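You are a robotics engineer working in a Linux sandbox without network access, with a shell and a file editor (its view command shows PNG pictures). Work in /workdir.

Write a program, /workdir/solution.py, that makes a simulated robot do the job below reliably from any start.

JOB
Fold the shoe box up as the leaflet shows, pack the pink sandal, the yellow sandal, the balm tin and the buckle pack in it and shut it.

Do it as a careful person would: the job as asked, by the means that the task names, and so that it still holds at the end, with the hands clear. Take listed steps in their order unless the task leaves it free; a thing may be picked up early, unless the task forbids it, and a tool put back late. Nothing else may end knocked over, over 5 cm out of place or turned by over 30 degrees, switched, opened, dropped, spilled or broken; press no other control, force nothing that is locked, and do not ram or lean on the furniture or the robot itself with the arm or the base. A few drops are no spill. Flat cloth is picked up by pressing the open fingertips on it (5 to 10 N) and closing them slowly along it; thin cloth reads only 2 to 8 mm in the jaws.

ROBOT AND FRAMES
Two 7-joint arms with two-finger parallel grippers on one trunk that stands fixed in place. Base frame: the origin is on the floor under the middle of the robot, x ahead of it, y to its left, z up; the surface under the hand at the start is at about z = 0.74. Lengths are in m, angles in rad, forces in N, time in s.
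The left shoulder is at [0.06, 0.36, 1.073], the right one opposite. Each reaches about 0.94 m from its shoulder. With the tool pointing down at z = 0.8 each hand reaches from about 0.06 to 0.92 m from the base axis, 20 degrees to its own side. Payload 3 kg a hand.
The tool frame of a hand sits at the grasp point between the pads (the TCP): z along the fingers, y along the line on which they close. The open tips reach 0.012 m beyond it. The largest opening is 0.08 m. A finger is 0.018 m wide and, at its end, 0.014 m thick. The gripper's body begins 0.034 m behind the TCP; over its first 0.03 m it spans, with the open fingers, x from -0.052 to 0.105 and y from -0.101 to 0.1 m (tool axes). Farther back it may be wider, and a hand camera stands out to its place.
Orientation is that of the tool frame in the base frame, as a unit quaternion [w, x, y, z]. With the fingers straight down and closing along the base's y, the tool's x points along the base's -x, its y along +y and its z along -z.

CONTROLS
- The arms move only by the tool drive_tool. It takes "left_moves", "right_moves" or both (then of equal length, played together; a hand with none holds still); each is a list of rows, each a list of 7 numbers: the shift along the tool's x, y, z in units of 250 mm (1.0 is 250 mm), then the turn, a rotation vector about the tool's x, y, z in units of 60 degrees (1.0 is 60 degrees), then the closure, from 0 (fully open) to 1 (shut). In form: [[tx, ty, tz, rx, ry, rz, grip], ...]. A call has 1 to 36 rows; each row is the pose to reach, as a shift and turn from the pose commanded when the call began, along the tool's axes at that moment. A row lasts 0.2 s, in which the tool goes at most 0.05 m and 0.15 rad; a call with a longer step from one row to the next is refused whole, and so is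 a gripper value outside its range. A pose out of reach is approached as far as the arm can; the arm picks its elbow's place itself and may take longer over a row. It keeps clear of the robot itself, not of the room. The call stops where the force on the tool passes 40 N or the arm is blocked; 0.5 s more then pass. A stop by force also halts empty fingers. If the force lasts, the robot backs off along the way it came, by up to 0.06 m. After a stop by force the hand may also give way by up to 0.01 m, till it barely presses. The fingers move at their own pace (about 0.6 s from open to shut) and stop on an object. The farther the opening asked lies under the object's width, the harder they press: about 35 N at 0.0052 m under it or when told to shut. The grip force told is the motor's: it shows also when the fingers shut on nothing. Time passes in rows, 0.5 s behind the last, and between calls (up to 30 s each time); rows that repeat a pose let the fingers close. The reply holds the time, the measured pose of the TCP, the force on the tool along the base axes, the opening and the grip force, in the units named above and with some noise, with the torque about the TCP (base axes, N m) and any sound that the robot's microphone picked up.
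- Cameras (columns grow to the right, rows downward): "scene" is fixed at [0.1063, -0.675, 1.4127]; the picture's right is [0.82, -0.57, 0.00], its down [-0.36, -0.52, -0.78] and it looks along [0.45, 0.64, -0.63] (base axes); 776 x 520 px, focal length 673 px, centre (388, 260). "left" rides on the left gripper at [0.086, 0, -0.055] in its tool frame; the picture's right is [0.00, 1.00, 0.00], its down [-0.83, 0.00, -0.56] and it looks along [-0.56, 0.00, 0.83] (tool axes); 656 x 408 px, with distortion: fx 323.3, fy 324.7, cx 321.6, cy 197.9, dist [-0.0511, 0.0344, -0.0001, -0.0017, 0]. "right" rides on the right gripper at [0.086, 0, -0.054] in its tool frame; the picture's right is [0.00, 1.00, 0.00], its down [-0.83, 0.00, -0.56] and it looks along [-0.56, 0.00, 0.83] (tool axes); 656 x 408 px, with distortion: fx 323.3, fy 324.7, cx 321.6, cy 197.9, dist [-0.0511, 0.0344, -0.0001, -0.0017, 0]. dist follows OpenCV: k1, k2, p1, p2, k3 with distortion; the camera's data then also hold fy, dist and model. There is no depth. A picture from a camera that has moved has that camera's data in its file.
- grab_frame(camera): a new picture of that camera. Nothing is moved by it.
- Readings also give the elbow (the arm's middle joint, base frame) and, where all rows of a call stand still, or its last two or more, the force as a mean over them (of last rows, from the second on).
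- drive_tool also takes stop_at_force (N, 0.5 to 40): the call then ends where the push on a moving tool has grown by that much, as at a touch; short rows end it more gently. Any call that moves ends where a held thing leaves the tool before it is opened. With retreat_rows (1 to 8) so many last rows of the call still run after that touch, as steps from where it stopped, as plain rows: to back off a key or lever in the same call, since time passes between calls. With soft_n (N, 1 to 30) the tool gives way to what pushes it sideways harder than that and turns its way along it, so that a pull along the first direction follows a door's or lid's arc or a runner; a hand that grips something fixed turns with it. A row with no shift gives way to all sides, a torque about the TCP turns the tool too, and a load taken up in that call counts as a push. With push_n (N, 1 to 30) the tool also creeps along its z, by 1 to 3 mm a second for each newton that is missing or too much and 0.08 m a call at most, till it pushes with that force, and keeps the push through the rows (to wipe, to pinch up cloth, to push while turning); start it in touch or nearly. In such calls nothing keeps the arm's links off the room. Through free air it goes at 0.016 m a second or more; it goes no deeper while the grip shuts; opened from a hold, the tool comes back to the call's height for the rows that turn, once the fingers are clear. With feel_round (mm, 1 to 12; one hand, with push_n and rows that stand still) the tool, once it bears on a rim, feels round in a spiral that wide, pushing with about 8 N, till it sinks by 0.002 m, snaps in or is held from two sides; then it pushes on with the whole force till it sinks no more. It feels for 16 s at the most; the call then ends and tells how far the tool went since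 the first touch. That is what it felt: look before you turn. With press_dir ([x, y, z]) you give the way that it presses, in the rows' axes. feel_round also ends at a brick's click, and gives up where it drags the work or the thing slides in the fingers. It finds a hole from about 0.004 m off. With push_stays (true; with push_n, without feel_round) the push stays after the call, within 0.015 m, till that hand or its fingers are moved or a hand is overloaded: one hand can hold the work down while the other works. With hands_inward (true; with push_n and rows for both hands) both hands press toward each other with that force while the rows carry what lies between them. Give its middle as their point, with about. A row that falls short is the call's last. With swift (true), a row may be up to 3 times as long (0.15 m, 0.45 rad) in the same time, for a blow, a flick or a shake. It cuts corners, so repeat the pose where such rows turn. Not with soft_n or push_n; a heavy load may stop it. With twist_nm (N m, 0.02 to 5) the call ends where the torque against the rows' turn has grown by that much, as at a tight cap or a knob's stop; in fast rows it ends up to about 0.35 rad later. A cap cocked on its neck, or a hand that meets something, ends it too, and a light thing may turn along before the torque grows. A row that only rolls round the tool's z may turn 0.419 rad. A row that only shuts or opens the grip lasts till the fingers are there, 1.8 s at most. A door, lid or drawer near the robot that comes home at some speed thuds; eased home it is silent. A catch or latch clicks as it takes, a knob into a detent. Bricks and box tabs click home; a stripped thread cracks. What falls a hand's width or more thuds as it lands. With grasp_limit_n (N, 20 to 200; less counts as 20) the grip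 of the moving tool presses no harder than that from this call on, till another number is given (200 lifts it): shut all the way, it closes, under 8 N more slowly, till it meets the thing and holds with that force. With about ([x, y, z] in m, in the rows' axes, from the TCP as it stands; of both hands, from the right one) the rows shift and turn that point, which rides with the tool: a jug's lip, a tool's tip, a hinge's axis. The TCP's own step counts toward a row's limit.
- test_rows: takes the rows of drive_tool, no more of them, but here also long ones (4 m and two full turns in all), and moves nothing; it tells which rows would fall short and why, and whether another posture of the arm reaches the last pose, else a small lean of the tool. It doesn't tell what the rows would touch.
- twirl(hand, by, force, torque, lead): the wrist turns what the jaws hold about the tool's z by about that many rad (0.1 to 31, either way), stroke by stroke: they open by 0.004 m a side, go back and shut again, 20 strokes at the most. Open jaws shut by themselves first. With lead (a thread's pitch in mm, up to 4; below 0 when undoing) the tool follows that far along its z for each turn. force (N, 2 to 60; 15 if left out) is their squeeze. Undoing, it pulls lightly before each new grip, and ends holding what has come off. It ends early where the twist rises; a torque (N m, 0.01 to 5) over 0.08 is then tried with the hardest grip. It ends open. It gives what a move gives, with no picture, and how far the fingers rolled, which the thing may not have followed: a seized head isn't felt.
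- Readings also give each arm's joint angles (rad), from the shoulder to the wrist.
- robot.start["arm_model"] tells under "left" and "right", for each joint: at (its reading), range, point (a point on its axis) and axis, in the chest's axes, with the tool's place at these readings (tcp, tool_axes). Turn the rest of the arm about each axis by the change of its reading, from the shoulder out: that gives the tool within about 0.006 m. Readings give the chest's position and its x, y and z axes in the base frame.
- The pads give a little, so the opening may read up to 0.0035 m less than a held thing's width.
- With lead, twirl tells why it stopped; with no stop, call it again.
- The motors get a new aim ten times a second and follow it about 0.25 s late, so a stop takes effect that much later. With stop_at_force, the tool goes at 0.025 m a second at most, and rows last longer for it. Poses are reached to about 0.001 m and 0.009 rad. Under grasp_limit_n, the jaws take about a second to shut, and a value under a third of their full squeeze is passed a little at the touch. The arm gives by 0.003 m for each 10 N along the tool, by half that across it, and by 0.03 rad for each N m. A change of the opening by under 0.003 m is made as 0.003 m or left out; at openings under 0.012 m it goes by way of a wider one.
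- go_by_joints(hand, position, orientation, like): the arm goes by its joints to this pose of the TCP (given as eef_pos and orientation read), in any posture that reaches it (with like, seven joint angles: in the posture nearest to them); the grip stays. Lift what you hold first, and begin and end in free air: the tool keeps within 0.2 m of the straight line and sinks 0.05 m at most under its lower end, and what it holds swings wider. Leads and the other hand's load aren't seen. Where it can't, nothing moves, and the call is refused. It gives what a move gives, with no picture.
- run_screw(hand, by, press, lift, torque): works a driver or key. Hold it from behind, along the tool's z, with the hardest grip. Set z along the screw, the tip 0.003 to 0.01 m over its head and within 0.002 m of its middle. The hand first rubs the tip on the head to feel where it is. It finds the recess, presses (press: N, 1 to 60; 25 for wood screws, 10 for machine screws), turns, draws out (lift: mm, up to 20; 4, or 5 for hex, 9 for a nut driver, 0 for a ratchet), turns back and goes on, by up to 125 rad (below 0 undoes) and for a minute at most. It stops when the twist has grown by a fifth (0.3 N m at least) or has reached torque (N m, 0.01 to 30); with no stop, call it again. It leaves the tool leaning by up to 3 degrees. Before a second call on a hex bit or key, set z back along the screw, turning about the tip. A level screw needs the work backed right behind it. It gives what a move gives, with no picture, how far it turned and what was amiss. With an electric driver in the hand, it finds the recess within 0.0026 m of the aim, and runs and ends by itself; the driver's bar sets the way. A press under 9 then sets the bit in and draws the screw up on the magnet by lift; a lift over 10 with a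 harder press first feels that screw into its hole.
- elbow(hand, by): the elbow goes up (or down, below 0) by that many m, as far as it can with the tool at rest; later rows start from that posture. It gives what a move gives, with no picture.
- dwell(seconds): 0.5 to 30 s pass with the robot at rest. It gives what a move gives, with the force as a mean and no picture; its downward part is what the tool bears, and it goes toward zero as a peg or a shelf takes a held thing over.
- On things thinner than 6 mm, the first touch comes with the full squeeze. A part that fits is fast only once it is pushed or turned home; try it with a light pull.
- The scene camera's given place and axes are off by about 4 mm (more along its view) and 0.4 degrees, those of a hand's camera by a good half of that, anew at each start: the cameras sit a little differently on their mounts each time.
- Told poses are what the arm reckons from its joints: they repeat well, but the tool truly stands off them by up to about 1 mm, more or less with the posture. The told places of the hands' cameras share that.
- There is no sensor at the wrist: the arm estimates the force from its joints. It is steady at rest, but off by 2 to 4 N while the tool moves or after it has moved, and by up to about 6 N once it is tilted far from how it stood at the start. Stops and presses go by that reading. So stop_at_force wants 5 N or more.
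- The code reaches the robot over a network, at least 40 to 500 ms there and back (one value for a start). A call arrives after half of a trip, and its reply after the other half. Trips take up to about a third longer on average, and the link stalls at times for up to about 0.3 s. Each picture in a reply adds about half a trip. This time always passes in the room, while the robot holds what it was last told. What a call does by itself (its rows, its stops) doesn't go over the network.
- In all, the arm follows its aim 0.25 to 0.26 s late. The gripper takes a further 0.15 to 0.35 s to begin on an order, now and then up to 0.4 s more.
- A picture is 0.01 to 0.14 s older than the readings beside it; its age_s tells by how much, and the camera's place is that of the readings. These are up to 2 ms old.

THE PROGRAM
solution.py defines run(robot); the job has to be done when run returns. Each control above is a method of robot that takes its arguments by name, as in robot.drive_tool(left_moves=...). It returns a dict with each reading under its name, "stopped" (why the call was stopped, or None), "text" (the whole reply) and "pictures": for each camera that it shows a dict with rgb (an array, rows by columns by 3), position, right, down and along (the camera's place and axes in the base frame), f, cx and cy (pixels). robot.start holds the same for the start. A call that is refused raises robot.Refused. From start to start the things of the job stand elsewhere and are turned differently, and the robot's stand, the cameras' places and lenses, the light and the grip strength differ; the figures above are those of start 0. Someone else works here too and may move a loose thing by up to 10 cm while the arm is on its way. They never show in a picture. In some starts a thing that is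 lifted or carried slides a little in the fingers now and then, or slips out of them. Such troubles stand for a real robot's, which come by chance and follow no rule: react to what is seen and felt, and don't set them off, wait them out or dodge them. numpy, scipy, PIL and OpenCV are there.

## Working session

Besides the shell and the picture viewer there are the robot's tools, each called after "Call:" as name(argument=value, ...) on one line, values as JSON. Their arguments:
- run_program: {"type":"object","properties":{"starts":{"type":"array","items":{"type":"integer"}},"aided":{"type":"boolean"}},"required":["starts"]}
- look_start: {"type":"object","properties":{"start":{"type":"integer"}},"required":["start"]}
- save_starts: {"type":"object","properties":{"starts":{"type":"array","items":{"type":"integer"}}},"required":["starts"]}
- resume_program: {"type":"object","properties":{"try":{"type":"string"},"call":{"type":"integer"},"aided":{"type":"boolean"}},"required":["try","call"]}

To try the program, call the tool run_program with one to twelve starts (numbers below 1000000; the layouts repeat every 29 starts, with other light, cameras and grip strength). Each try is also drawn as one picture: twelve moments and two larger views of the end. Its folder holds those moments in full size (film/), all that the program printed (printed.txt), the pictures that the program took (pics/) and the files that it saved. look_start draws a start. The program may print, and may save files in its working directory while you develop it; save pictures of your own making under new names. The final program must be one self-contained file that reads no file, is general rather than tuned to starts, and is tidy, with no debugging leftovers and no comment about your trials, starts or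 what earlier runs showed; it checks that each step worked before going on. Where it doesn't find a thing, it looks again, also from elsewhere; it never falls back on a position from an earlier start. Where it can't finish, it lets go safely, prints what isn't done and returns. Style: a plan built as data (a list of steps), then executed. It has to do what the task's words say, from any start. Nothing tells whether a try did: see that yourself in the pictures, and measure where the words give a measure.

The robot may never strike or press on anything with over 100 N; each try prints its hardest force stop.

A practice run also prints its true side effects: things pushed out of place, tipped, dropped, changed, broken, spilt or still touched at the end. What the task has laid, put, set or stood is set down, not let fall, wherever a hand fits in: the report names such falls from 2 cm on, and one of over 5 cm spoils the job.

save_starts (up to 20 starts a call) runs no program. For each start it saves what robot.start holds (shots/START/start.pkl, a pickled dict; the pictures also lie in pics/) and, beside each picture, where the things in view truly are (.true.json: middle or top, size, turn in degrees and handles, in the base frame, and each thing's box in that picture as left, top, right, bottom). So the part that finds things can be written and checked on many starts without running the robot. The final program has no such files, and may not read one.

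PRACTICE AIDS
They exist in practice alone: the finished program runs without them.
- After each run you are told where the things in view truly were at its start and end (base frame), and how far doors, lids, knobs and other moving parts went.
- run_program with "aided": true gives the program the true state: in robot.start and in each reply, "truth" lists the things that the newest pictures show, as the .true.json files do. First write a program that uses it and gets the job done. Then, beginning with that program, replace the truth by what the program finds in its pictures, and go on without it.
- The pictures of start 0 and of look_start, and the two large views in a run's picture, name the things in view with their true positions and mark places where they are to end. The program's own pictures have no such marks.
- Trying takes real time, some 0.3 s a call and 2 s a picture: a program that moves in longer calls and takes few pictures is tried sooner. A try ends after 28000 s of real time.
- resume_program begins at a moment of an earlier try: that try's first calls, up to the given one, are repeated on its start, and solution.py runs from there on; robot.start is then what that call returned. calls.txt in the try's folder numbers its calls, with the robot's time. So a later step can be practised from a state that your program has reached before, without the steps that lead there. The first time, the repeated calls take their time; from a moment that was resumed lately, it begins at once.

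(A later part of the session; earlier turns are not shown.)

```bash
cd /workdir; cat src/h_lid.py src/i_pack.py src/j_plan.py src/z_dev.py
```

```text
# ---------------------------------------------------------------------------------------------------- the lid

LID = 153.0
WALL = 49.2
RAISED = {'back wall': 44, 'lid': 10}
SHUT = {'back wall': 89, 'lid': 92, 'flap': 87}
SPRUNG = {'back wall': 52, 'lid': 50, 'flap': 48}


def lid_point(wall, lid, distance=LID, outside=0):
    """A point of the lid, by its distance from the lid's crease, with the back wall and the lid at these angles."""
    slope = wall + lid
    return vec(0, -81.5 - WALL * cos(wall) - distance * cos(slope) - outside * sin(slope),
               HALF_CARD + WALL * sin(wall) + distance * sin(slope) - outside * cos(slope))


def raise_lid(job):
    """Lifts the lid by its flap, then pushes it on from behind, which creases the back wall and the lid."""
    take_hold(job, BY_FRONT_WALL)

    def on_flap(wall, lid, gap, distance=32):
        lean = np.interp(wall + lid, [0, 36, 66], [-6, -4, 18])
        return Pose(lid_point(wall, lid) + distance * vec(0, sin(lean), cos(lean)), rx(-lean) @ DOWN, gap)

    def behind(slope):
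        lid = np.interp(slope, [10, 105, 120], [0, 15, 30])
        lean = np.interp(slope, [20, 60], [42, 32])
        if slope < 90 - lean:
            at = lid_point(slope - lid, lid, LID + HALF_CARD, HALF_CARD) - 15 * vec(0, -sin(lean), cos(lean))
        else:
            at = lid_point(slope - lid, lid, LID - 15, HALF_CARD)
        return Pose.with_point(vec(-HALF_FINGER, 0, TIP), at, rx(lean) @ ACROSS['right'], 70)

    job.expect(RAISED, {'back wall': 0, 'lid': 0})
    if job.angle('back wall') < 15:
        job.travel(right=on_flap(0, 0, 70, 80))
        job.go('right', [on_flap(0, 0, gap) for gap in (70, 0, 0)])
        check(job.arms.measured('right').gap > 1, 'the flap is not in the jaws')
        job.go('right', [on_flap(wall, wall / 10, 0) for wall in range(4, 61, 4)])
        job.arms.wait(3)
        job.go('right', [on_flap(wall, 1, 0) for wall in (50, 40, 30)] + [on_flap(30, 1, 50)] * 2 + [on_flap(30, 1, 50, 90)])
        job.box.angles['back wall'] = 25
    job.travel(right=behind(20).shifted(y=-50, z=90))
    job.go('right', [behind(20).shifted(y=-20)] + [behind(slope) for slope in range(20, 116, 5)])
    job.arms.wait(8)
    job.go('right', [behind(slope) for slope in range(105, 34, -10)] + [behind(35).shifted(y=-50, z=30)])
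    job.box.angles |= RAISED
    job.let_go(BY_FRONT_WALL)
    job.look_from_lookout('left')
    check(job.angle('back wall') > 25, 'the back wall stays flat')


LID_GAP = 60.0
TUCKED = 12.0   # with less than this angle yet to go, the flap's edge is well behind the front wall


def behind_lid(slope):
    """The right hand's front finger pushing the outside of the lid, which stands at this slope."""
    wall = np.interp(slope, [50, 110], [42, 85])
    distance = np.interp(slope, [55, 90, 105], [149, 124, 109])
    return Pose.with_point(vec(0, LID_GAP / 2 + FINGER, TIP), lid_point(wall, slope - wall, distance, HALF_CARD), rx(50) @ DOWN, LID_GAP)


def astride_lid(rest, sink=0):
    """The right hand's rear finger behind the back wall, its front finger on the lid, which has this angle yet to go."""
    lean = rest + np.degrees(np.arcsin((8.7 * cos(rest) - 2 * sin(rest) + HALF_CARD - sink) / LID_GAP))
    return Pose.with_point(vec(0, -LID_GAP / 2, TIP), vec(0, -83.5, 42), rx(lean) @ DOWN, LID_GAP)


def felt_rest(job):
    """The angle that the lid has yet to go, as the finger on it tells."""
    hand = job.arms.measured('right')
    _, v, z = seen_from(job.box.pose, hand.place + hand.turn @ vec(0, hand.gap / 2, TIP)) - lid_point(90, 0, 0)
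    return np.degrees(np.arctan2(z - HALF_CARD, v))


def in_front(v, z, lean):
    """The left hand, leaning back from the box, with the edge of its fingertips at (v, z)."""
    return Pose.with_point(vec(-HALF_FINGER, 0, TIP), vec(0, v, z), rx(-lean) @ ACROSS['left'], LID_GAP)


def on_flap(rest, bend):
    """The left fingertips on the middle of the flap, bent by so much, of a lid that has this angle yet to go."""
    slant, distance = bend - rest, min(29, 1.4 * rest)
    return in_front(-81.5 + LID * cos(rest) + distance * cos(slant) + HALF_CARD * sin(slant),
                    WALL + HALF_CARD + LID * sin(rest) - distance * sin(slant) + HALF_CARD * cos(slant), min(35, 6 + rest))


def shut_lid(job):
    """The right hand folds the lid over while the left backs the box, then tucks the flap in behind the front wall."""
    job.travel(**{hand: job.lookout(hand) for hand in HANDS})
    job.look(['left'])
    job.expect(SHUT, SPRUNG, RAISED | {'flap': 48})
    slope = job.angle('back wall') + job.angle('lid')
    if slope < 85:
        push = [behind_lid(slope) for slope in np.linspace(min(50, slope - 5), 105, 12)]
    else:
        push = [astride_lid(45).shifted(y=-y) for y in range(100, 30, -10)]
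    job.travel(left=in_front(100, 80, 25), right=push[0].shifted(y=-60, z=30))
    job.go('left', [in_front(95, 35, 25), in_front(84, 35, 25)])
    job.go('right', [push[0].shifted(y=-15)] + push)
    PEEK(job, 'left', 'pushed')
    job.go('right', [astride_lid(45).shifted(y=-y) for y in (28, 0)], step=8)
    PEEK(job, 'left', 'astride')
    job.go('left', [in_front(140, 35, 25), in_front(140, 140, 35)])
    job.go('right', [astride_lid(rest) for rest in (40, 36, 32, 28)])
    for bends in ((0, 30, 60), (75, 90), (100, 110)):
        PEEK(job, 'left', f'rest {felt_rest(job):.1f}')
        job.go('left', [on_flap(felt_rest(job), bend) for bend in bends], step=8)
    for aim in range(23, 2, -5):
        PEEK(job, 'left', f'rest {felt_rest(job):.1f}')
        rests = np.maximum(felt_rest(job) - vec(2, 4.5), TUCKED - 2)
        job.go_both([on_flap(rest, 122 - rest / 2) for rest in rests], [astride_lid(aim + 2.5), astride_lid(aim)], step=6)
        if felt_rest(job) < TUCKED:
            break
    PEEK(job, 'left', f'rest {felt_rest(job):.1f}')
    job.go('left', [in_front(80, 68, 18), in_front(140, 100, 18)], step=10)
    PEEK(job, 'left', f'rest {felt_rest(job):.1f}')
    job.go('right', [astride_lid(rest) for rest in np.linspace(aim, 0, 5)[1:]] + [astride_lid(0, sink=3)] * 2)
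    job.arms.wait(3)
    PEEK(job, 'left', f'rest {felt_rest(job):.1f}')
    job.go('right', [astride_lid(0).shifted(y=-5, z=5), astride_lid(0).shifted(y=-40, z=20), astride_lid(0).shifted(y=-90, z=60)])
    job.box.angles |= SPRUNG
    job.travel(**{hand: job.lookout(hand) for hand in HANDS})
    job.look(HANDS)
    check(job.angle('back wall') + job.angle('lid') > 174, 'the lid has sprung open')


# ---------------------------------------------------------------------------------------------------- moving the things

GRIP_HEIGHT = 20.0
FINGERS = [rectangle(-11, 11, 17, 60), rectangle(-11, 11, -60, -17)]
HAND_OUTLINE = vec((32, 100), (-32, 100), (32, -100), (-32, -100), (52, 0), (-105, 22), (-105, -22), (32, 50), (32, -50))
BOX_INSIDE = rectangle(-104, 104, -79, 72)


def hand_for(pose):
    return 'left' if pose[1] > 0 else 'right'


def in_box(job, pose):
    return overlap(placed(pose, rectangle(-1, 1, -1, 1)), [placed(job.box.pose, BOX_INSIDE)])


def grip_pose(x, y, yaw, gap):
    return Pose(vec(x, y, GRIP_HEIGHT), rz(yaw) @ DOWN, gap)


def room_for_hand(job, name, hand, x, y, yaw):
    """The least room that the hand has round it when it grips at (x, y) with this yaw; below zero if it can't."""
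    if abs(wrap(yaw - WRIST_MIDDLE[hand])) > 125:
        return -100
    others = [SHAPES[other].footprint(pose) for other, pose in job.things.items() if other != name]
    crowded = any(overlap(placed((x, y, yaw), finger), others) for finger in FINGERS)
    return ROOM.read(job.table.room, placed((x, y, yaw), HAND_OUTLINE)).min().clip(max=30) - 35 * crowded


def locate(job, name):
    """Looks at a thing from close above; if it is not where it was, looks all over the table."""
    for search in (False, True, True):
        if search and job.find_things(job.survey_views(), [name]):
            continue
        pose = job.things[name]
        hand = hand_for(pose)
        over = pose[:2] - SHOULDER[hand]
        over = SHOULDER[hand] + over * min(1, (REACH - 60) / np.linalg.norm(over))
        job.arms.travel({hand: Pose(vec(min(over[0], job.table.leaflet_x - 20), over[1], 200), DOWN)}, job.safe_height())
        pose = spot(name, [job.view(hand)], Chart.around(pose, 190, 2))
        if pose is not None:
            job.things[name] = pose
            return hand
    raise Trouble(f'the {name} is not found')


def pick(job, name, hand):
    """Takes hold of a thing that has just been located; returns its yaw less the hand's."""
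    shape, arms = SHAPES[name], job.arms
    for _ in range(4):
        x, y, yaw = job.things[name]
        spacing = {'balm tin': 15, 'buckle pack': 90}.get(name, 180)
        twist = max(range(0, 360, spacing), key=lambda twist: room_for_hand(job, name, hand, x, y, yaw - twist)
                    - 0.05 * abs(wrap(yaw - twist - WRIST_MIDDLE[hand] / 2)) - 5 * (spacing == 90 and twist % 180 > 0))
        arms.travel({hand: grip_pose(x, y, yaw - twist, WIDE).at_height(120)})
        pose = spot(name, [job.view(hand)], Chart.around((x, y), 190, 2), leniency=0.1)
        check(pose is not None, f'the {name} is no longer under the hand')
        job.things[name] = pose = vec(*pose[:2], yaw + wrap(pose[2] - yaw, 360 if spacing == 180 else 180) * (spacing > 15))
        if np.hypot(*(pose[:2] - (x, y))) < 12 and abs(pose[2] - yaw) < 15:
            break
    width = shape.size[twist % 180 == 0]
    grip = grip_pose(*placed(pose, (0, -2 if spacing == 180 else 0)), pose[2] - twist, min(WIDE, width + 20))
    arms.drive({hand: [grip.shifted(z=50), grip.shifted(z=shape.size[2] - 4)]}, step=20)
    arms.attempt({hand: [grip]}, step=4, stop_at_force=8)
    check(arms.aim[hand].place[2] < GRIP_HEIGHT + 3, f'a finger has met something beside the {name}')
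    check(width - 20 < arms.jaws(hand, 0, grasp_limit_n=GENTLE_GRIP) < width + 4, f'the {name} is not in the jaws')
    job.carried = hand
    return twist


def set_down(job, name, hand, goal, height):
    """Carries the thing level, at this height, to over the goal, lowers it till it stands and lets go."""
    arms = job.arms
    start = arms.aim[hand].at_height(height)
    turn = wrist_yaw(hand, goal) - wrist_yaw(hand, start)
    way = [replace(start.toward(goal.at_height(height), share), turn=rz(share * turn) @ start.turn, gap=0) for share in (0, 0.5, 1)]
    failure = arms.attempt({hand: way + [way[-1].at_height(goal.place[2] + 18)]}, step=25)
    if arms.measured(hand).gap < 12:
        job.carried = None
        raise Trouble(f'the {name} has slipped out of the jaws')
    check(not failure, failure)
    arms.attempt({hand: [way[-1].at_height(goal.place[2] - 1.5)]}, step=4, stop_at_force=7)
    job.carried = None
    arms.jaws(hand, arms.measured(hand).gap + 7)
    arms.drive({hand: [arms.aim[hand].at_height(110)]}, grasp_limit_n=FULL_GRIP)
    arms.settle([hand])


def swept_zone(job):
    """The parts of the table that the box and the hands pass over in sliding and folding."""
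    outline = cv2.convexHull(np.float32(np.vstack([panel.outline for panel in PANELS.values()]) * 1.04))[:, 0]
    way = slide_path(job.box.pose, job.work_pose)
    return work_zone(job.work_pose) + [placed(pose, polygon) for pose in way for polygon in (outline, rectangle(-40, 40, -395, 255))]


def parking_place(job, name, hand, twist):
    """The nearest pose of a thing that is out of the way and leaves room for the hand."""
    shape, pose = SHAPES[name], job.things[name]
    others = [SHAPES[other].footprint(other_pose) for other, other_pose in job.things.items() if other != name]
    room = np.minimum(job.table.inland - 22, ROOM.distance(ROOM.paint(swept_zone(job) + others)) - 12)
    rim = np.vstack([np.linspace(a, b, 5) for a, b in zip(shape.footprint(ORIGIN), np.roll(shape.footprint(ORIGIN), 1, 0))])
    places = [(x, y) for x in range(260, 800, 12) for y in np.sign(SHOULDER[hand][1]) * np.arange(100, 480, 12)
              if 260 < np.hypot(*((x, y) - SHOULDER[hand])) < REACH - 40]
    candidates = [vec(*place, yaw + twist) for place in places for yaw in (pose[2] - twist, 0, 1.5 * WRIST_MIDDLE[hand])]
    for goal in sorted(candidates, key=lambda goal: np.hypot(*(goal - pose)[:2]) + 0.3 * abs(wrap(goal[2] - pose[2]))):
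        if ROOM.read(room, placed(goal, rim)).min() > 0 and room_for_hand(job, name, hand, *goal[:2], goal[2] - twist) > 10:
            return goal
    raise Trouble(f'there is no free place for the {name}')


def clear_the_way(job):
    """Sets aside each thing that lies where the blank or the hands have to go."""
    for name in SHAPES:
        if name in job.things and overlap(SHAPES[name].footprint(job.things[name]), swept_zone(job)):
            hand = locate(job, name)
            twist = pick(job, name, hand)
            goal = parking_place(job, name, hand, twist)
            set_down(job, name, hand, grip_pose(*goal[:2], goal[2] - twist, 0), GRIP_HEIGHT + 45)
            job.things[name] = goal
            locate(job, name)


def pack(job, name, u, v):
    """Puts a thing in the box at (u, v), the jaws closing along u."""
    job.look_from_lookout('left')
    hand = locate(job, name)
    pick(job, name, hand)
    if hand == 'right':
        job.travel(left=job.lookout('left').shifted(y=110))
    goal = Pose(vec(u, v, GRIP_HEIGHT + 2 * HALF_CARD), ACROSS[hand], 0).within(job.box.pose)
    set_down(job, name, hand, goal, job.safe_height() + 15 if hand == 'right' else 105)
    PEEK(job, hand, 'set ' + name, ())
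    job.travel(**{hand: job.lookout(hand)})
    PEEK(job, 'over', 'over ' + name, ())
    del job.things[name]


def part_sandals(job):
    """Opens the jaws between the sandals, which makes room for the small things."""
    job.look_from_lookout('left')
    between = Pose(vec(0, -5, TIP + 6), ACROSS['left'], 0)
    job.travel(left=between.at_height(100))
    job.go('left', [between.shifted(z=20), between], step=20)
    job.go('left', [between.opened(gap) for gap in (*range(10, 60, 6), 60, 60, 60, 40, 40, 40)] + [between.opened(40).at_height(110)])
    PEEK(job, 'left', 'parted', ())


# ---------------------------------------------------------------------------------------------------- the plan

PLAN = [
    ('find the blank and the things', survey),
    ('make room for folding', clear_the_way),
    ('square the blank up', square_up),
    ('prise up the near side', prise, 'near side'),
    ('prise up the far side', prise, 'far side'),
    ('stand the far side up', crease_side, 'far side'),
    ('stand the near side up', crease_side, 'near side'),
    ('fold the near front ear in', fold_ear, 'near front ear'),
    ('fold the far front ear in', fold_ear, 'far front ear'),
    ('fold the near back ear in', fold_ear, 'near back ear'),
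    ('fold the far back ear in', fold_ear, 'far back ear'),
    ('stand the front wall up', raise_front),
    ('roll the inner wall in till its tabs click', close_front),
    ('make room for the right arm', shift_for_wings),
    ('prise up the near wing', prise, 'near wing'),
    ('fold the near wing', crease_wing, 'near wing'),
    ('prise up the far wing', prise, 'far wing'),
    ('fold the far wing', crease_wing, 'far wing'),
    ('prise up the flap', prise, 'flap'),
    ('fold the flap', crease_flap),
    ('raise the back wall and the lid', raise_lid),
    ('pack the pink sandal', pack, 'pink sandal', 50, -5),
    ('pack the yellow sandal', pack, 'yellow sandal', -50, -5),
    ('make room between the sandals', part_sandals),
    ('pack the balm tin', pack, 'balm tin', 0, -35),
    ('pack the buckle pack', pack, 'buckle pack', 0, 26),
    ('shut the lid', shut_lid),
]
TRIES = 6


def carry_out(job, title, action, *arguments):
    """Runs a step, again after each trouble; tells whether it worked in the end."""
    for _ in range(TRIES):
        try:
            action(job, *arguments)
            return True
        except Trouble as trouble:
            print(f'{title}: {trouble}')
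        try:
            job.withdraw()
        except Trouble as trouble:
            print(f'taking the hands away: {trouble}')
    return False


def run(robot):
    job = Job(robot)
    for number, step in enumerate(PLAN):
        if not carry_out(job, *step):
            print('Not done: ' + '; '.join(title for title, *_ in PLAN[number:]))
            return
    print('The box is folded, packed and shut.')


# ======== dev only
import pickle, time, base64, zlib, sys, traceback
np.set_printoptions(suppress=True, precision=1, linewidth=200)
SHORT = {'far side': 'ls', 'near side': 'rs'}
def tname(n): return 'shoe box ' + n.replace('far', 'left').replace('near', 'right').replace('wing', 'lid wing').replace('flap', 'lid flap')
def short(n): return ''.join(w[0] for w in n.split()) if ' ' in n else n[:3]
class Spy:
    def __init__(s, robot, n): s.r = robot; s.n = n; s.start = robot.start; s.Refused = robot.Refused; s.shots = []; s.T = {}; s.fresh = {}; s.job = None; s.log = open('log.txt', 'w'); s.clock = 0
    def __getattr__(s, name):
        def f(**kw):
            r = getattr(s.r, name)(**kw); s.n += 1
            if name == 'grab_frame':
                T = r.get('truth', []); T = T['things'] if isinstance(T, dict) else T
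                for t in T: s.T[t['name']] = t; s.fresh[t['name']] = t
                p = dict(r['pictures'][kw['camera']]); p['rgb'] = cv2.imencode('.webp', p['rgb'], [cv2.IMWRITE_WEBP_QUALITY, 97])[1] if False else p['rgb']
                s.shots.append(dict(n=s.n, cam=kw['camera'], pic=p, truth=T)); s.log.write(f'{s.n} pic {len(s.shots) - 1} {kw["camera"]}\n')
            else:
                s.clock = r['clock']; fr = s.job.box.pose if s.job.box else ORIGIN; fn = sys._getframe(1)
                while fn.f_code.co_name in ('call', 'attempt', 'drive', 'go', 'travel', 'lift', 'wait', 'look_from_lookout', 'carry', 'work', 'go_both'): fn = fn.f_back
                o = ''.join(f" | {h[0]} {seen_from(fr, np.array(r[h + '_eef_pos']) * 1000 - 740 * Z)} F{np.array(r[h + '_force']) @ rz(fr[2])} g{r[h + '_finger_gap'] * 1000:.1f}" for h in HANDS)
                s.log.write(f"{s.n} {r['clock']:.0f}s {fn.f_code.co_name}:{fn.f_lineno}{o}\n".replace('  ', ' ').replace('  ', ' ').replace('[ ', '['))
                for ln in r['text'].split('\n'):
                    if not ln.startswith(('left_', 'right_', 'chest', 'clock', 'stops so', 'truth')) and 'joints allow' not in ln and 'as much as was asked' not in ln and ln.strip():
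                        s.log.write('   ! ' + ln[:300] + '\n')
                        if 'meet' in ln: s.log.write(f"   ! {r['left_joint angles']} {r['right_joint angles']} {r['left_elbow']} {r['right_elbow']}\n")
                        if ('push' not in ln[:25] or 'stopped' in ln) and 'elbow' not in fn.f_code.co_name: say(f'   ! {s.n} {fn.f_code.co_name}:{fn.f_lineno} {ln[:150]}')
            return r
        return f
NOTES = []
def say(t): NOTES.append(t); SPY.log.write('# ' + t + '\n'); SPY.log.flush()
_look = Job.look
def look(job, hands):
    outcomes = job.outcomes
    SPY.fresh = {}; before = Box(job.box.pose, job.box.angles); k = len(SPY.shots)
    LOOKS.append(dict(shots=list(range(k, k + len(hands))), pose=before.pose, angles=before.angles, outcomes=outcomes, leaflet=job.table.leaflet_x, cams={h: (c.mount, c.tint) for h, c in job.cameras.items()}))
    r = _look(job, hands); b = job.box; t = SPY.fresh.get('shoe box'); o = ''
    if t: o = f"err {seen_from((*(np.array(t['centre'][:2]) * 1000), t['yaw'] - 180), b.pose[:2])} {wrap(b.pose[2] - t['yaw'] + 180):.1f}" + (f" TILT {t['tilt']}" if t['tilt'] else '')
    ex = [e for o in outcomes for e in o]
    for n, a in b.angles.items():
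        tr = SPY.fresh.get(tname(n), {}).get('now')
        if n in ex or (tr is not None and abs(tr - a) > 9) or abs(a - before.angles[n]) > 4: o += f" {short(n)}={a:.0f}" + (f"({tr:.0f})" if tr is not None else '')
    say(f'   {SPY.n} look{k} d{seen_from(before.pose, b.pose[:2])} {b.pose[2] - before.pose[2]:.1f} {o}')
    return r
Job.look = look
LOOKS = []
def peek(job, hand, names, tag=''):
    SPY.fresh = {}; SPY.grab_frame(camera=hand); t = SPY.fresh.get('shoe box'); m = job.arms.measured(hand)
    o = f"   {SPY.n} peek{len(SPY.shots) - 1} {tag} at {seen_from(job.box.pose, m.place)} F{job.arms.force(hand) @ rz(job.box.pose[2])} g{m.gap:.1f}"
    if t: o += f" box {seen_from(job.box.pose, np.array(t['centre'][:2]) * 1000)} tilt {t['tilt']}"
    if not names: o = o.split(' RF')[0] + ''.join(f" {n[:4]}{seen_from((*(np.array(t['centre'][:2]) * 1000), t['yaw'] - 180), np.array(SPY.fresh[n]['centre'][:2]) * 1000)}" for n in SHAPES if n in SPY.fresh and t and np.hypot(*(np.array(SPY.fresh[n]['centre'][:2]) - t['centre'][:2])) < 0.13)
    say(o + ''.join(f" {short(n)}={SPY.fresh.get(tname(n), {}).get('now')}" for n in names))
def run(robot):
    global SPY, print
    number = 0; SPY = Spy(robot, 0); job = SPY.job = Job(SPY); first = 0; states = {}; t0 = time.time(); print = lambda t: say('>> ' + t)
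    if RESUME:
        st = min(pickle.loads(zlib.decompress(base64.b64decode(RESUME))), key=lambda st: abs(st['clock'] - robot.start['clock']) + sum(np.linalg.norm(a[0] - job.arms.measured(h).place) for h, a in st['aim'].items())); SPY.clock = robot.start['clock']; first = st['step']; SPY.n = st['n']
        job.box = Box(*st['box']); job.table = Table.__new__(Table); job.table.__dict__ = st['table']
        job.cameras = {h: Camera(*c) for h, c in st['cams'].items()}; job.arms.aim |= {h: Pose(*a) for h, a in st['aim'].items()}; job.__dict__.update(st['rest'])
    try:
        for number, step in list(enumerate(PLAN))[first:LAST + 1]:
            if job.table: states[number] = dict(step=number, n=SPY.n, clock=SPY.clock, box=(job.box.pose.copy(), dict(job.box.angles)), table=job.table.__dict__, cams={h: (c.mount, c.tint) for h, c in job.cameras.items()},
                aim={h: (a.place, a.turn, a.gap) for h, a in job.arms.aim.items()}, rest=pickle.loads(pickle.dumps({k: v for k, v in job.__dict__.items() if k not in ('robot', 'arms', 'cameras', 'box', 'table', 'holding')})))
            say(f'{number} @{SPY.n} {SPY.clock:.0f}s {step[0]}')
            if not carry_out(job, *step): say('FAILED'); break
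            if number == 0: say(f'   box {job.box.pose} work {job.work_pose} edge {job.table.edge:.0f} margin {job.table.margin(job.work_pose):.0f}')
        else: say('END')
        if AFTER: AFTER(job)
    except Exception: say(traceback.format_exc()[-900:])
    open('notes.txt', 'w').write('\n'.join(NOTES) + '\n')
    sys.stdout.write(f'{NOTES[-1]} in step {number}, {sum(n.startswith(">>") for n in NOTES)} troubles, {time.time() - t0:.0f}s real\n')
    pickle.dump(dict(states=states, looks=LOOKS), open('states.pkl', 'wb'))
    for s in SPY.shots: s['pic']['rgb'] = cv2.imencode('.jpg', s['pic']['rgb'], [cv2.IMWRITE_JPEG_QUALITY, 97, cv2.IMWRITE_JPEG_SAMPLING_FACTOR, cv2.IMWRITE_JPEG_SAMPLING_FACTOR_444])[1]
    pickle.dump(SPY.shots, open('shots.pkl', 'wb'))
def PEEK(job, hand, tag, names=('back wall', 'lid', 'flap', 'near wing', 'far wing')):
    if PEEKING and hand == 'over': hand = 'left'; job.travel(left=Pose(vec(0, 0, 200), DOWN))
    if PEEKING: peek(job, hand, names, tag + f' RF{job.arms.force("right") @ rz(job.box.pose[2])}')
PEEKING = False; RESUME = None; LAST = 99; AFTER = None
```

```bash
cd /workdir; cat tmp/rests.sh; cat tmp/strokes.py; cat tmp/sum.sh; cat tmp/ex_edge.py; ls tmp runs | tail -120
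```

```text
#!/bin/bash
for d in /workdir/runs/$1_*; do echo -n "$(basename $d | sed 's/_start/:/') "; awk '/^[0-9]+ @/{s=$1} /40 N/{printf " !"} (s==3||s==4||s==14||s==16||s==18) && /(ns|fs|nw|fw|fla)=/{ if (s!=p) printf " |%s", s; p=s; match($0,/d\[[^]]*\] [-0-9.]+/); a=substr($0,RSTART+2,RLENGTH-2); gsub(/\]/,"",a); split(a,q," "); match($0,/(ns|fs|nw|fw|fla)=[-0-9]+\([-0-9]+\)/); b=substr($0,RSTART,RLENGTH); sub(/.*\(/,"",b); sub(/\)/,"",b); printf " %.0f,%.1f>%s", q[1], q[3], b}' $d/notes.txt; echo; done
import re, sys, glob
step = sys.argv[1]; hand = sys.argv[2]
for d in sorted(sum((glob.glob(f'/workdir/runs/{p}*') for p in sys.argv[3:]), [])):
    s = None; cur = []
    for l in open(d + '/log.txt'):
        m = re.match(r'# (\d+) @', l)
        if m: s = m.group(1)
        if s != step: continue
        if re.match(r'\d+ \d+s (lift_edge|bear_on_edge)', l):
            parts = l.split('|'); p = parts[1 if hand == 'l' else 2]; q = parts[2 if hand == 'l' else 1]
            v = [float(x) for x in re.findall(r'-?\d+\.\d*', p)]; h = [float(x) for x in re.findall(r'-?\d+\.\d*', q)]
            cur.append((v, h))
        m = re.search(r' (ns|fs|nw|fw|fla|fwa)=[-0-9]+\((-?\d+)\)', l)
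        if m and cur:
            a = 0 if step in '3 4 14 16'.split() else 1
            print(d.split('/')[-1].replace('_start', ':'), '>' + m.group(2), f'z{cur[1][0][2]:.1f}', ' '.join(f'{v[a]-cur[1][0][a]:.0f}/{v[2]-cur[1][0][2]:.1f}:{abs(v[3+a]):.0f},{v[5]:.0f}' for v, h in cur[2:-1]), f'b{cur[0][0][3+a]:.0f},{cur[0][0][5]:.0f}'); cur = []
#!/bin/bash
# sum.sh n : troubles of the last n runs
date; for d in $(ls -dt /workdir/runs/*/ | head -${1:-1} | sort); do echo "== $(basename $d) $(cat $d/printed.txt | tail -1)"; awk '/^[0-9]+ @/{s=$1" "$2} /^>>|^ +!|box \[|Error/{print "  ["s"] "$0}' $d/notes.txt | grep -v -E "heard|touch|push grew" | cut -c1-${2:-170} | head -${3:-14}; done
def AFTER(job):
    def trial(name, load, tilt, press, along=58):
        fold = replace(FOLDS[name], along=along); take_hold(job, fold.hold); length, hand, depth = fold.length, fold.hand, 7
        job.travel(**{hand: fold.pad(length + 6, 70, tilt)})
        job.go(hand, [fold.pad(length + 6, z, tilt) for z in (15, 6, 3, 2, 1, 0, -1, -2, -2)])
        felt = job.arms.measured(hand)
        fold = replace(fold, table_z=float(np.clip((felt.place + felt.turn @ fold.pad_end)[2], -2, 2)))
        o = [f'z0 {fold.table_z:.1f}']
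        def note():
            SPY.fresh = {}; SPY.grab_frame(camera=hand); m = job.arms.measured(hand); a = SPY.fresh.get(tname(name), {}).get('now', -99)
            tip = (m.place + m.turn @ fold.pad_end)[2] - fold.table_z
            o.append(f'[{tip:.1f} e{49.7 * sin(a):.1f} N{edge_push(job, fold):.0f},{job.arms.force(hand)[2]:.0f} t{np.degrees(np.arcsin(abs(m.turn[2, 1]))):.1f}]')
        job.work(hand, [fold.pad(length + r, press, tilt) for r in (5, *range(3, -depth - 1, -1))])
        for _ in range(3):
            lacking = load - edge_push(job, fold)
            if lacking < 1: break
            depth += np.clip(lacking / 1.5, 1.5, 3); job.work(hand, [fold.pad(length - depth, press, tilt)], step=1)
        note()
        for z in (2, 4, 6, 8, 10):
            depth += np.clip(0.7 + (load - edge_push(job, fold)) / 2.5, 0, 2)
            job.work(hand, [fold.pad(np.sqrt(length ** 2 - z ** 2) - depth, z, tilt)]); note()
            if edge_push(job, fold) < 4: break
        else: job.go(hand, [fold.pad(length - depth + 1, z, tilt) for z in (7, 4, 2.5, 1.5)] + [fold.pad(length - depth + d, 1.5, tilt) for d in (2, 3, 4, 6, 8, 12)]); note()
        job.go(hand, [fold.pad(length - depth + 12, 20, tilt)])
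        job.expect({name: 1}); job.look_from_lookout(hand); NOTES.pop()
        job.travel(**{hand: fold.pad(length - 14, 40)}); job.go(hand, [fold.pad(length - 14, z) for z in (12, 6, 4, 3, 2, 1.5, 1.5, 1.5, 30)])
        job.box.angles[name] = 0
        say(f'T L{load} t{tilt} p{press} {" ".join(o)}')
        job.withdraw()
    for load, tilt, press in ((12, 2.5, -1), (12, 1.5, -1), (8, 2.5, -1), (16, 2.5, -1), (12, 2.5, -2.5), (12, 0.5, -1), (12, 2.5, 0), (12, 1.5, -2.5), (6, 2.5, -0.5)):
            try: trial('near side', load, tilt, press)
            except Trouble as t: say(f'T trouble {t}'[:80]); job.withdraw()
064_start16
065_start16
066_start0
066_start10
066_start21
066_start5
067_start13
068_start13
069_start13
070_start13
071_start13
072_start13
073_start13
074_start0
074_start10
074_start13
074_start15
074_start2
074_start21
074_start27
074_start5
075_start10
076_start10
077_start15
078_start13
079_start13
080_start0
080_start10
080_start13
080_start14
080_start15
080_start21
080_start27
080_start5
081_start0
081_start10
081_start13
081_start14
081_start15
081_start21
081_start27
081_start5
082_start12
082_start15
082_start20
082_start22
082_start23
082_start24
082_start26
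082_start3
082_start4
082_start5
082_start7
082_start9
083_start0
083_start12
083_start13
083_start15
083_start21
083_start22
083_start24
083_start26
083_start3
083_start5
084_start15
084_start5
085_start3
085_start5
086_start15
086_start26
086_start5

tmp:
a.png
air.py
air3.py
b.png
dry.pkl
dry.py
dry2.py
e1.py
e2.py
e3.py
ex_edge.py
ex_pick.py
ex_wings.py
g.py
ik.py
inbox.py
kin.py
last.sh
lib.py
m.png
mkreach.py
multi.py
r2.py
r3.py
rect.py
rests.sh
seg.sh
shots.py
show.py
strokes.py
sub.py
sum.sh
t1.py
t2.py
t3.py
t4.py
t5.py
t6.py
t7.py
t8.py
t9.py
t9b.py
top.py
v.py
x1.py
x2.py
x3.py
```

```bash
cd /workdir; for r in 080 081 082 083 086; do tmp/rests.sh $r; done; python3 tmp/strokes.py 3 l 086 | cut -c1-220 | head -30
```

```text
080:0  ! |3 9,-2.0>3 1,-0.6>20
080:10  |3 6,-1.3>4 1,-0.6>20
080:13  |3 6,-1.3>4 1,-0.5>21
080:14 
080:15  ! |3 7,-2.0>2 2,-0.8>18
080:21  ! |3 7,-2.2>5 2,-1.0>20
080:27  |3 8,-2.4>4 0,-0.4>20
080:5  ! |3 7,-1.7>0 3,-1.2>0 6,-1.7>0 ! 2,-1.2>0 ! 8,-2.0>1 2,-0.6>19
081:0  |3 6,-1.5>4 1,-0.9>19 |4 -4,1.3>6 0,0.3>23 |14 3,0.8>3 -1,0.4>21 |16 0,0.0>1 1,-0.2>1 1,-0.4>1 0,-0.2> 0,-0.2>1
081:10  |3 6,-1.1>4 1,-0.8>20 ! |4 -3,1.2>7 0,0.1>23 |14 2,1.0>4 -0,0.3>20 |16 2,-1.0>6 0,-0.1>24 |18 -0,-0.0>4 0,0.0>14 1,0.2>19 -0,0.0>22 !
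081:13  |3 7,-1.4>4 0,-0.2>21 |4 -0,0.8>6 1,0.2>23 |14 3,1.4>4 -1,0.4>20 |16 2,-0.8>8 1,-0.0>23 |18 0,-0.0>4 0,0.0>4 -0,-0.3>8 -0,0.0>13 -1,-0.2>18 0,0.0>20
081:14  |3 6,-1.1>5 0,-0.4>21 |4 -3,1.4>6 -1,0.4>22 |14 3,1.1>5 -2,0.4>20 |16 2,-1.0>6 1,-0.3>23 |18 -0,-0.2>5 -0,0.0>14 -0,-0.1>19 0,-0.0>20
081:15  |3 7,-1.6>0 1,-0.7>3 4,-0.9>7 0,-0.4>22 |4 -3,1.3>3 -0,0.5>21 |14 2,1.1>1 -2,0.8>3 2,1.1>7 -1,0.4>21 |16 1,-0.3>0 0,-0.0>1 ! 2,-0.5>0 1,-0.5>0 1,-1.0>6 1,-0.3>23 |18 1,0.2>-1 -0,-0.0>-0 0,-0.0>0 -0,0.0>1 1,0.1>4 -0,-0.0>7 -0,-0.0>13 0,-0.0>17
081:21  |3 3,-1.1>4 0,-0.4>21 |4 -3,1.0>6 -0,0.3>23
081:27  |3 7,-1.2>5 0,-0.2>22 |4 -1,1.0>6 0,0.2>23 |14 3,0.9>5 -1,0.4>20 |16 3,-0.9>7 0,-0.1>22 |18 -0,0.2>4 0,-0.0>13 1,0.3>16 -1,0.0>18
081:5  |3 6,-1.6>0 1,-0.6>0 6,-1.8>0 1,-0.8>0 6,-1.5>2 0,-0.4>19 |4 -3,1.1>5 -0,0.4>22 |14 1,1.3>0 -1,0.6>6 0,1.8>12 -0,-0.0>22 |16 0,-0.9>5 1,-0.3>22 |18 1,0.4>3 -0,0.0>17
082:12 
082:15 
082:20 
082:22 
082:23 
082:24 
082:26 
082:3 
082:4 
082:5 
082:7 
082:9 
083:0  |3 6,-1.4>4 0,-0.6>21 |4 -4,1.2>5 -0,0.4>22 |14 2,1.0>0 -1,0.5>7 1,1.7>11 -1,0.4>23 |16 0,-1.0>3 1,-0.5>21 |18 -1,0.1>4 0,-0.0>20 ! !
083:12  |3 6,-1.9>3 2,-1.0>19 |4 -3,1.1>6 1,0.0>23 ! ! |14 6,1.4>5 -1,0.6>20 |16 0,-0.9>6 1,-0.1>22 |18 1,0.8>5 -1,0.0>20
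083:13  |3 8,-1.5>4 1,-1.2>21 |4 -2,1.0>6 1,0.1>23 |14 3,1.3>4 -1,0.2>19 |16 1,-0.6>5 0,-0.3>22 |18 -0,0.0>3 -0,0.0>14 0,-0.1>18 -0,0.0>22
083:15  |3 7,-1.9>0 1,-0.7>0 4,-1.1>0 1,-0.7>0 ! 6,-1.3>0 3,-0.9>1 ! 8,-1.9>1 3,-0.7>10 ! 5,-0.8>13 0,-0.2>23 |4 -3,1.1>4 -0,0.4>22 |14 3,1.1>2 -1,0.6>19 |16 2,-1.1>4 1,-0.4>21 |18 -0,-0.0>0 0,0.0>1 0,0.1>5 -0,0.1>5 0,0.1>8 1,-0.2>17
083:21  ! |3 6,-2.0>5 2,-1.1>20 |4 -4,1.2>6 0,0.1>23 |14 -1,4.6>0 1,1.0>5 -1,0.6>21 |16 0,-0.9>6 0,-0.2>23 |18 0,0.2>4 0,-0.1>21 !
083:22  |3 7,-1.5>4 -1,-0.2>21 |4 -2,1.0>6 0,0.2>23 |14 2,1.6>4 -2,0.5>20 |16 1,-0.8>6 1,-0.3>22 |18 1,0.2>5 -0,0.0>10 1,0.1>12 -1,0.1>17
083:24  |3 6,-1.4>5 1,-0.7>22 |4 -3,1.0>6 0,0.2>22 |14 1,0.9>5 -0,0.5>20 |16 -0,-0.9>6 1,-0.3>21 |18 2,0.1>4 -0,0.0>17
083:26  ! |3 8,-1.4>1 3,-0.6>0 6,-1.2>4 ! 5,-1.5>5 ! 11,-3.0>8 1,-0.6>22 |4 -3,1.2>7 -0,0.2>23 |14 4,0.9>5 -0,0.1>22 |16 2,-1.0>7 0,-0.3>23 |18 0,0.2>4 0,0.0>6 1,0.3>13 0,-0.1>18
083:3  |3 6,-1.1>4 0,-0.5>21 |4 -2,1.0>7 0,0.1>22 |14 3,0.9>4 -1,0.5>20 |16 2,-0.9>7 0,-0.2>22 |18 1,0.5>4 -0,-0.0>18
083:5  |3 6,-1.5>0 1,-0.7>0 ! 9,-1.8>0 1,-0.8>8 4,-0.8>12 0,-0.1>22 |4 -3,1.3>3 -1,0.4>21 |14 2,1.1>4 -2,0.3>20 |16 1,-0.9>7 1,-0.4>22 |18 -0,0.2>4 0,-0.0>16
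086:15  |3 8,-2.4>0 1,-0.7>0 7,-2.6>0 1,-0.6>0 7,-2.2>0 2,-1.2>0 ! 8,-2.0>0 0,-0.5>2 ! 9,-2.0>6 1,-0.9>21 ! |4 -5,2.0>0 -1,0.6>1 -4,1.7>9 0,0.3>23 |14 1,1.3>4 -0,0.2>20 |16 0,-1.1>7 0,-0.1>22
086:26  ! |3 11,-2.6>0 ! 4,-0.9>2 ! ! ! 15,-2.7>6 1,-0.7>21 |4 -4,1.5>7 1,0.1>24 |14 -0,0.2>24 3,1.2>4 -1,0.4>21 |16 1,-1.0>7 1,-0.2>24
086:5  |3 8,-2.8>0 1,-0.8>3 ! 11,-2.9>3 3,-0.9>19 ! |4 -7,2.5>0 -2,0.7>0 -2,1.0>1 -1,0.5>20 |14 -1,2.5>5 -1,0.3>20 |16 1,-1.0>8 0,-0.1>24
086:15 >0 z13.9 8/0.3:12,9 9/0.3:12,6 12/0.9:9,-2 13/2.7:12,-2 14/3.9:12,-2 16/5.5:15,-2 18/7.7:16,-2 26/12.2:1,-2 28/20.6:0,-1 b-1,-0
086:15 >0 z14.0 8/0.0:12,9 10/0.0:11,6 12/0.9:9,-1 13/2.8:13,-2 15/4.1:14,-2 17/6.5:15,-3 25/10.2:1,0 27/12.8:1,-0 31/20.8:1,-2 b-1,-1
086:15 >0 z14.1 8/0.0:14,11 8/0.0:14,7 10/0.6:11,-0 12/2.6:12,-1 13/3.9:13,-1 16/5.7:15,-2 17/8.1:13,-2 25/11.8:2,-1 28/21.2:0,-2 b-1,0
086:15 >0 z14.2 7/-0.1:1,-1 8/-0.3:10,9 8/-0.3:12,9 10/0.1:10,6 12/0.8:12,-0 14/2.5:12,-2 15/4.3:15,-2 17/5.7:14,-1 25/10.2:0,-2 28/12.2:0,-2 30/20.6:1,-1 b-2,-1
086:15 >6 z14.0 5/0.3:0,-1 9/0.3:9,9 9/0.3:14,10 10/0.2:10,5 13/0.8:11,-1 13/2.4:14,-1 15/3.9:14,-3 17/5.5:17,-2 18/7.7:16,-0 20/10.3:13,-1 23/18.5:14,-2 b-1,-0
086:26 >0 z14.3 9/0.0:13,6 9/0.0:12,3 12/0.5:11,-0 12/1.6:13,-0 14/3.3:12,-2 15/5.6:16,-3 17/7.4:14,-3 19/8.8:2,0 24/12.5:1,1 27/20.8:1,-1 b-0,-1
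086:26 >6 z14.3 9/0.1:2,0 10/0.1:6,5 12/0.0:9,5 13/-0.1:10,7 13/-0.1:13,7 14/0.4:1,-1 17/-0.1:1,0 17/0.3:6,1 18/1.1:8,1 19/2.9:7,-0 20/4.4:11,-3 22/5.6:13,-3 24/7.4:14,-2 25/9.1:16,-1 29/17.8:19,1 b0,-0
086:5 >0 z14.3 9/-0.4:11,6 11/0.0:9,-0 11/1.1:11,-2 13/2.1:12,-1 14/4.1:14,-1 16/6.1:14,-1 25/10.5:1,0 27/12.5:1,1 30/20.9:2,-1 b1,2
086:5 >3 z14.0 9/-0.2:10,5 10/0.0:12,7 11/0.1:10,4 12/0.9:11,0 14/2.5:12,0 16/4.0:12,-1 17/5.5:14,-0 18/6.4:1,0 27/10.4:1,1 29/12.2:0,0 32/21.3:1,0 b0,0
```

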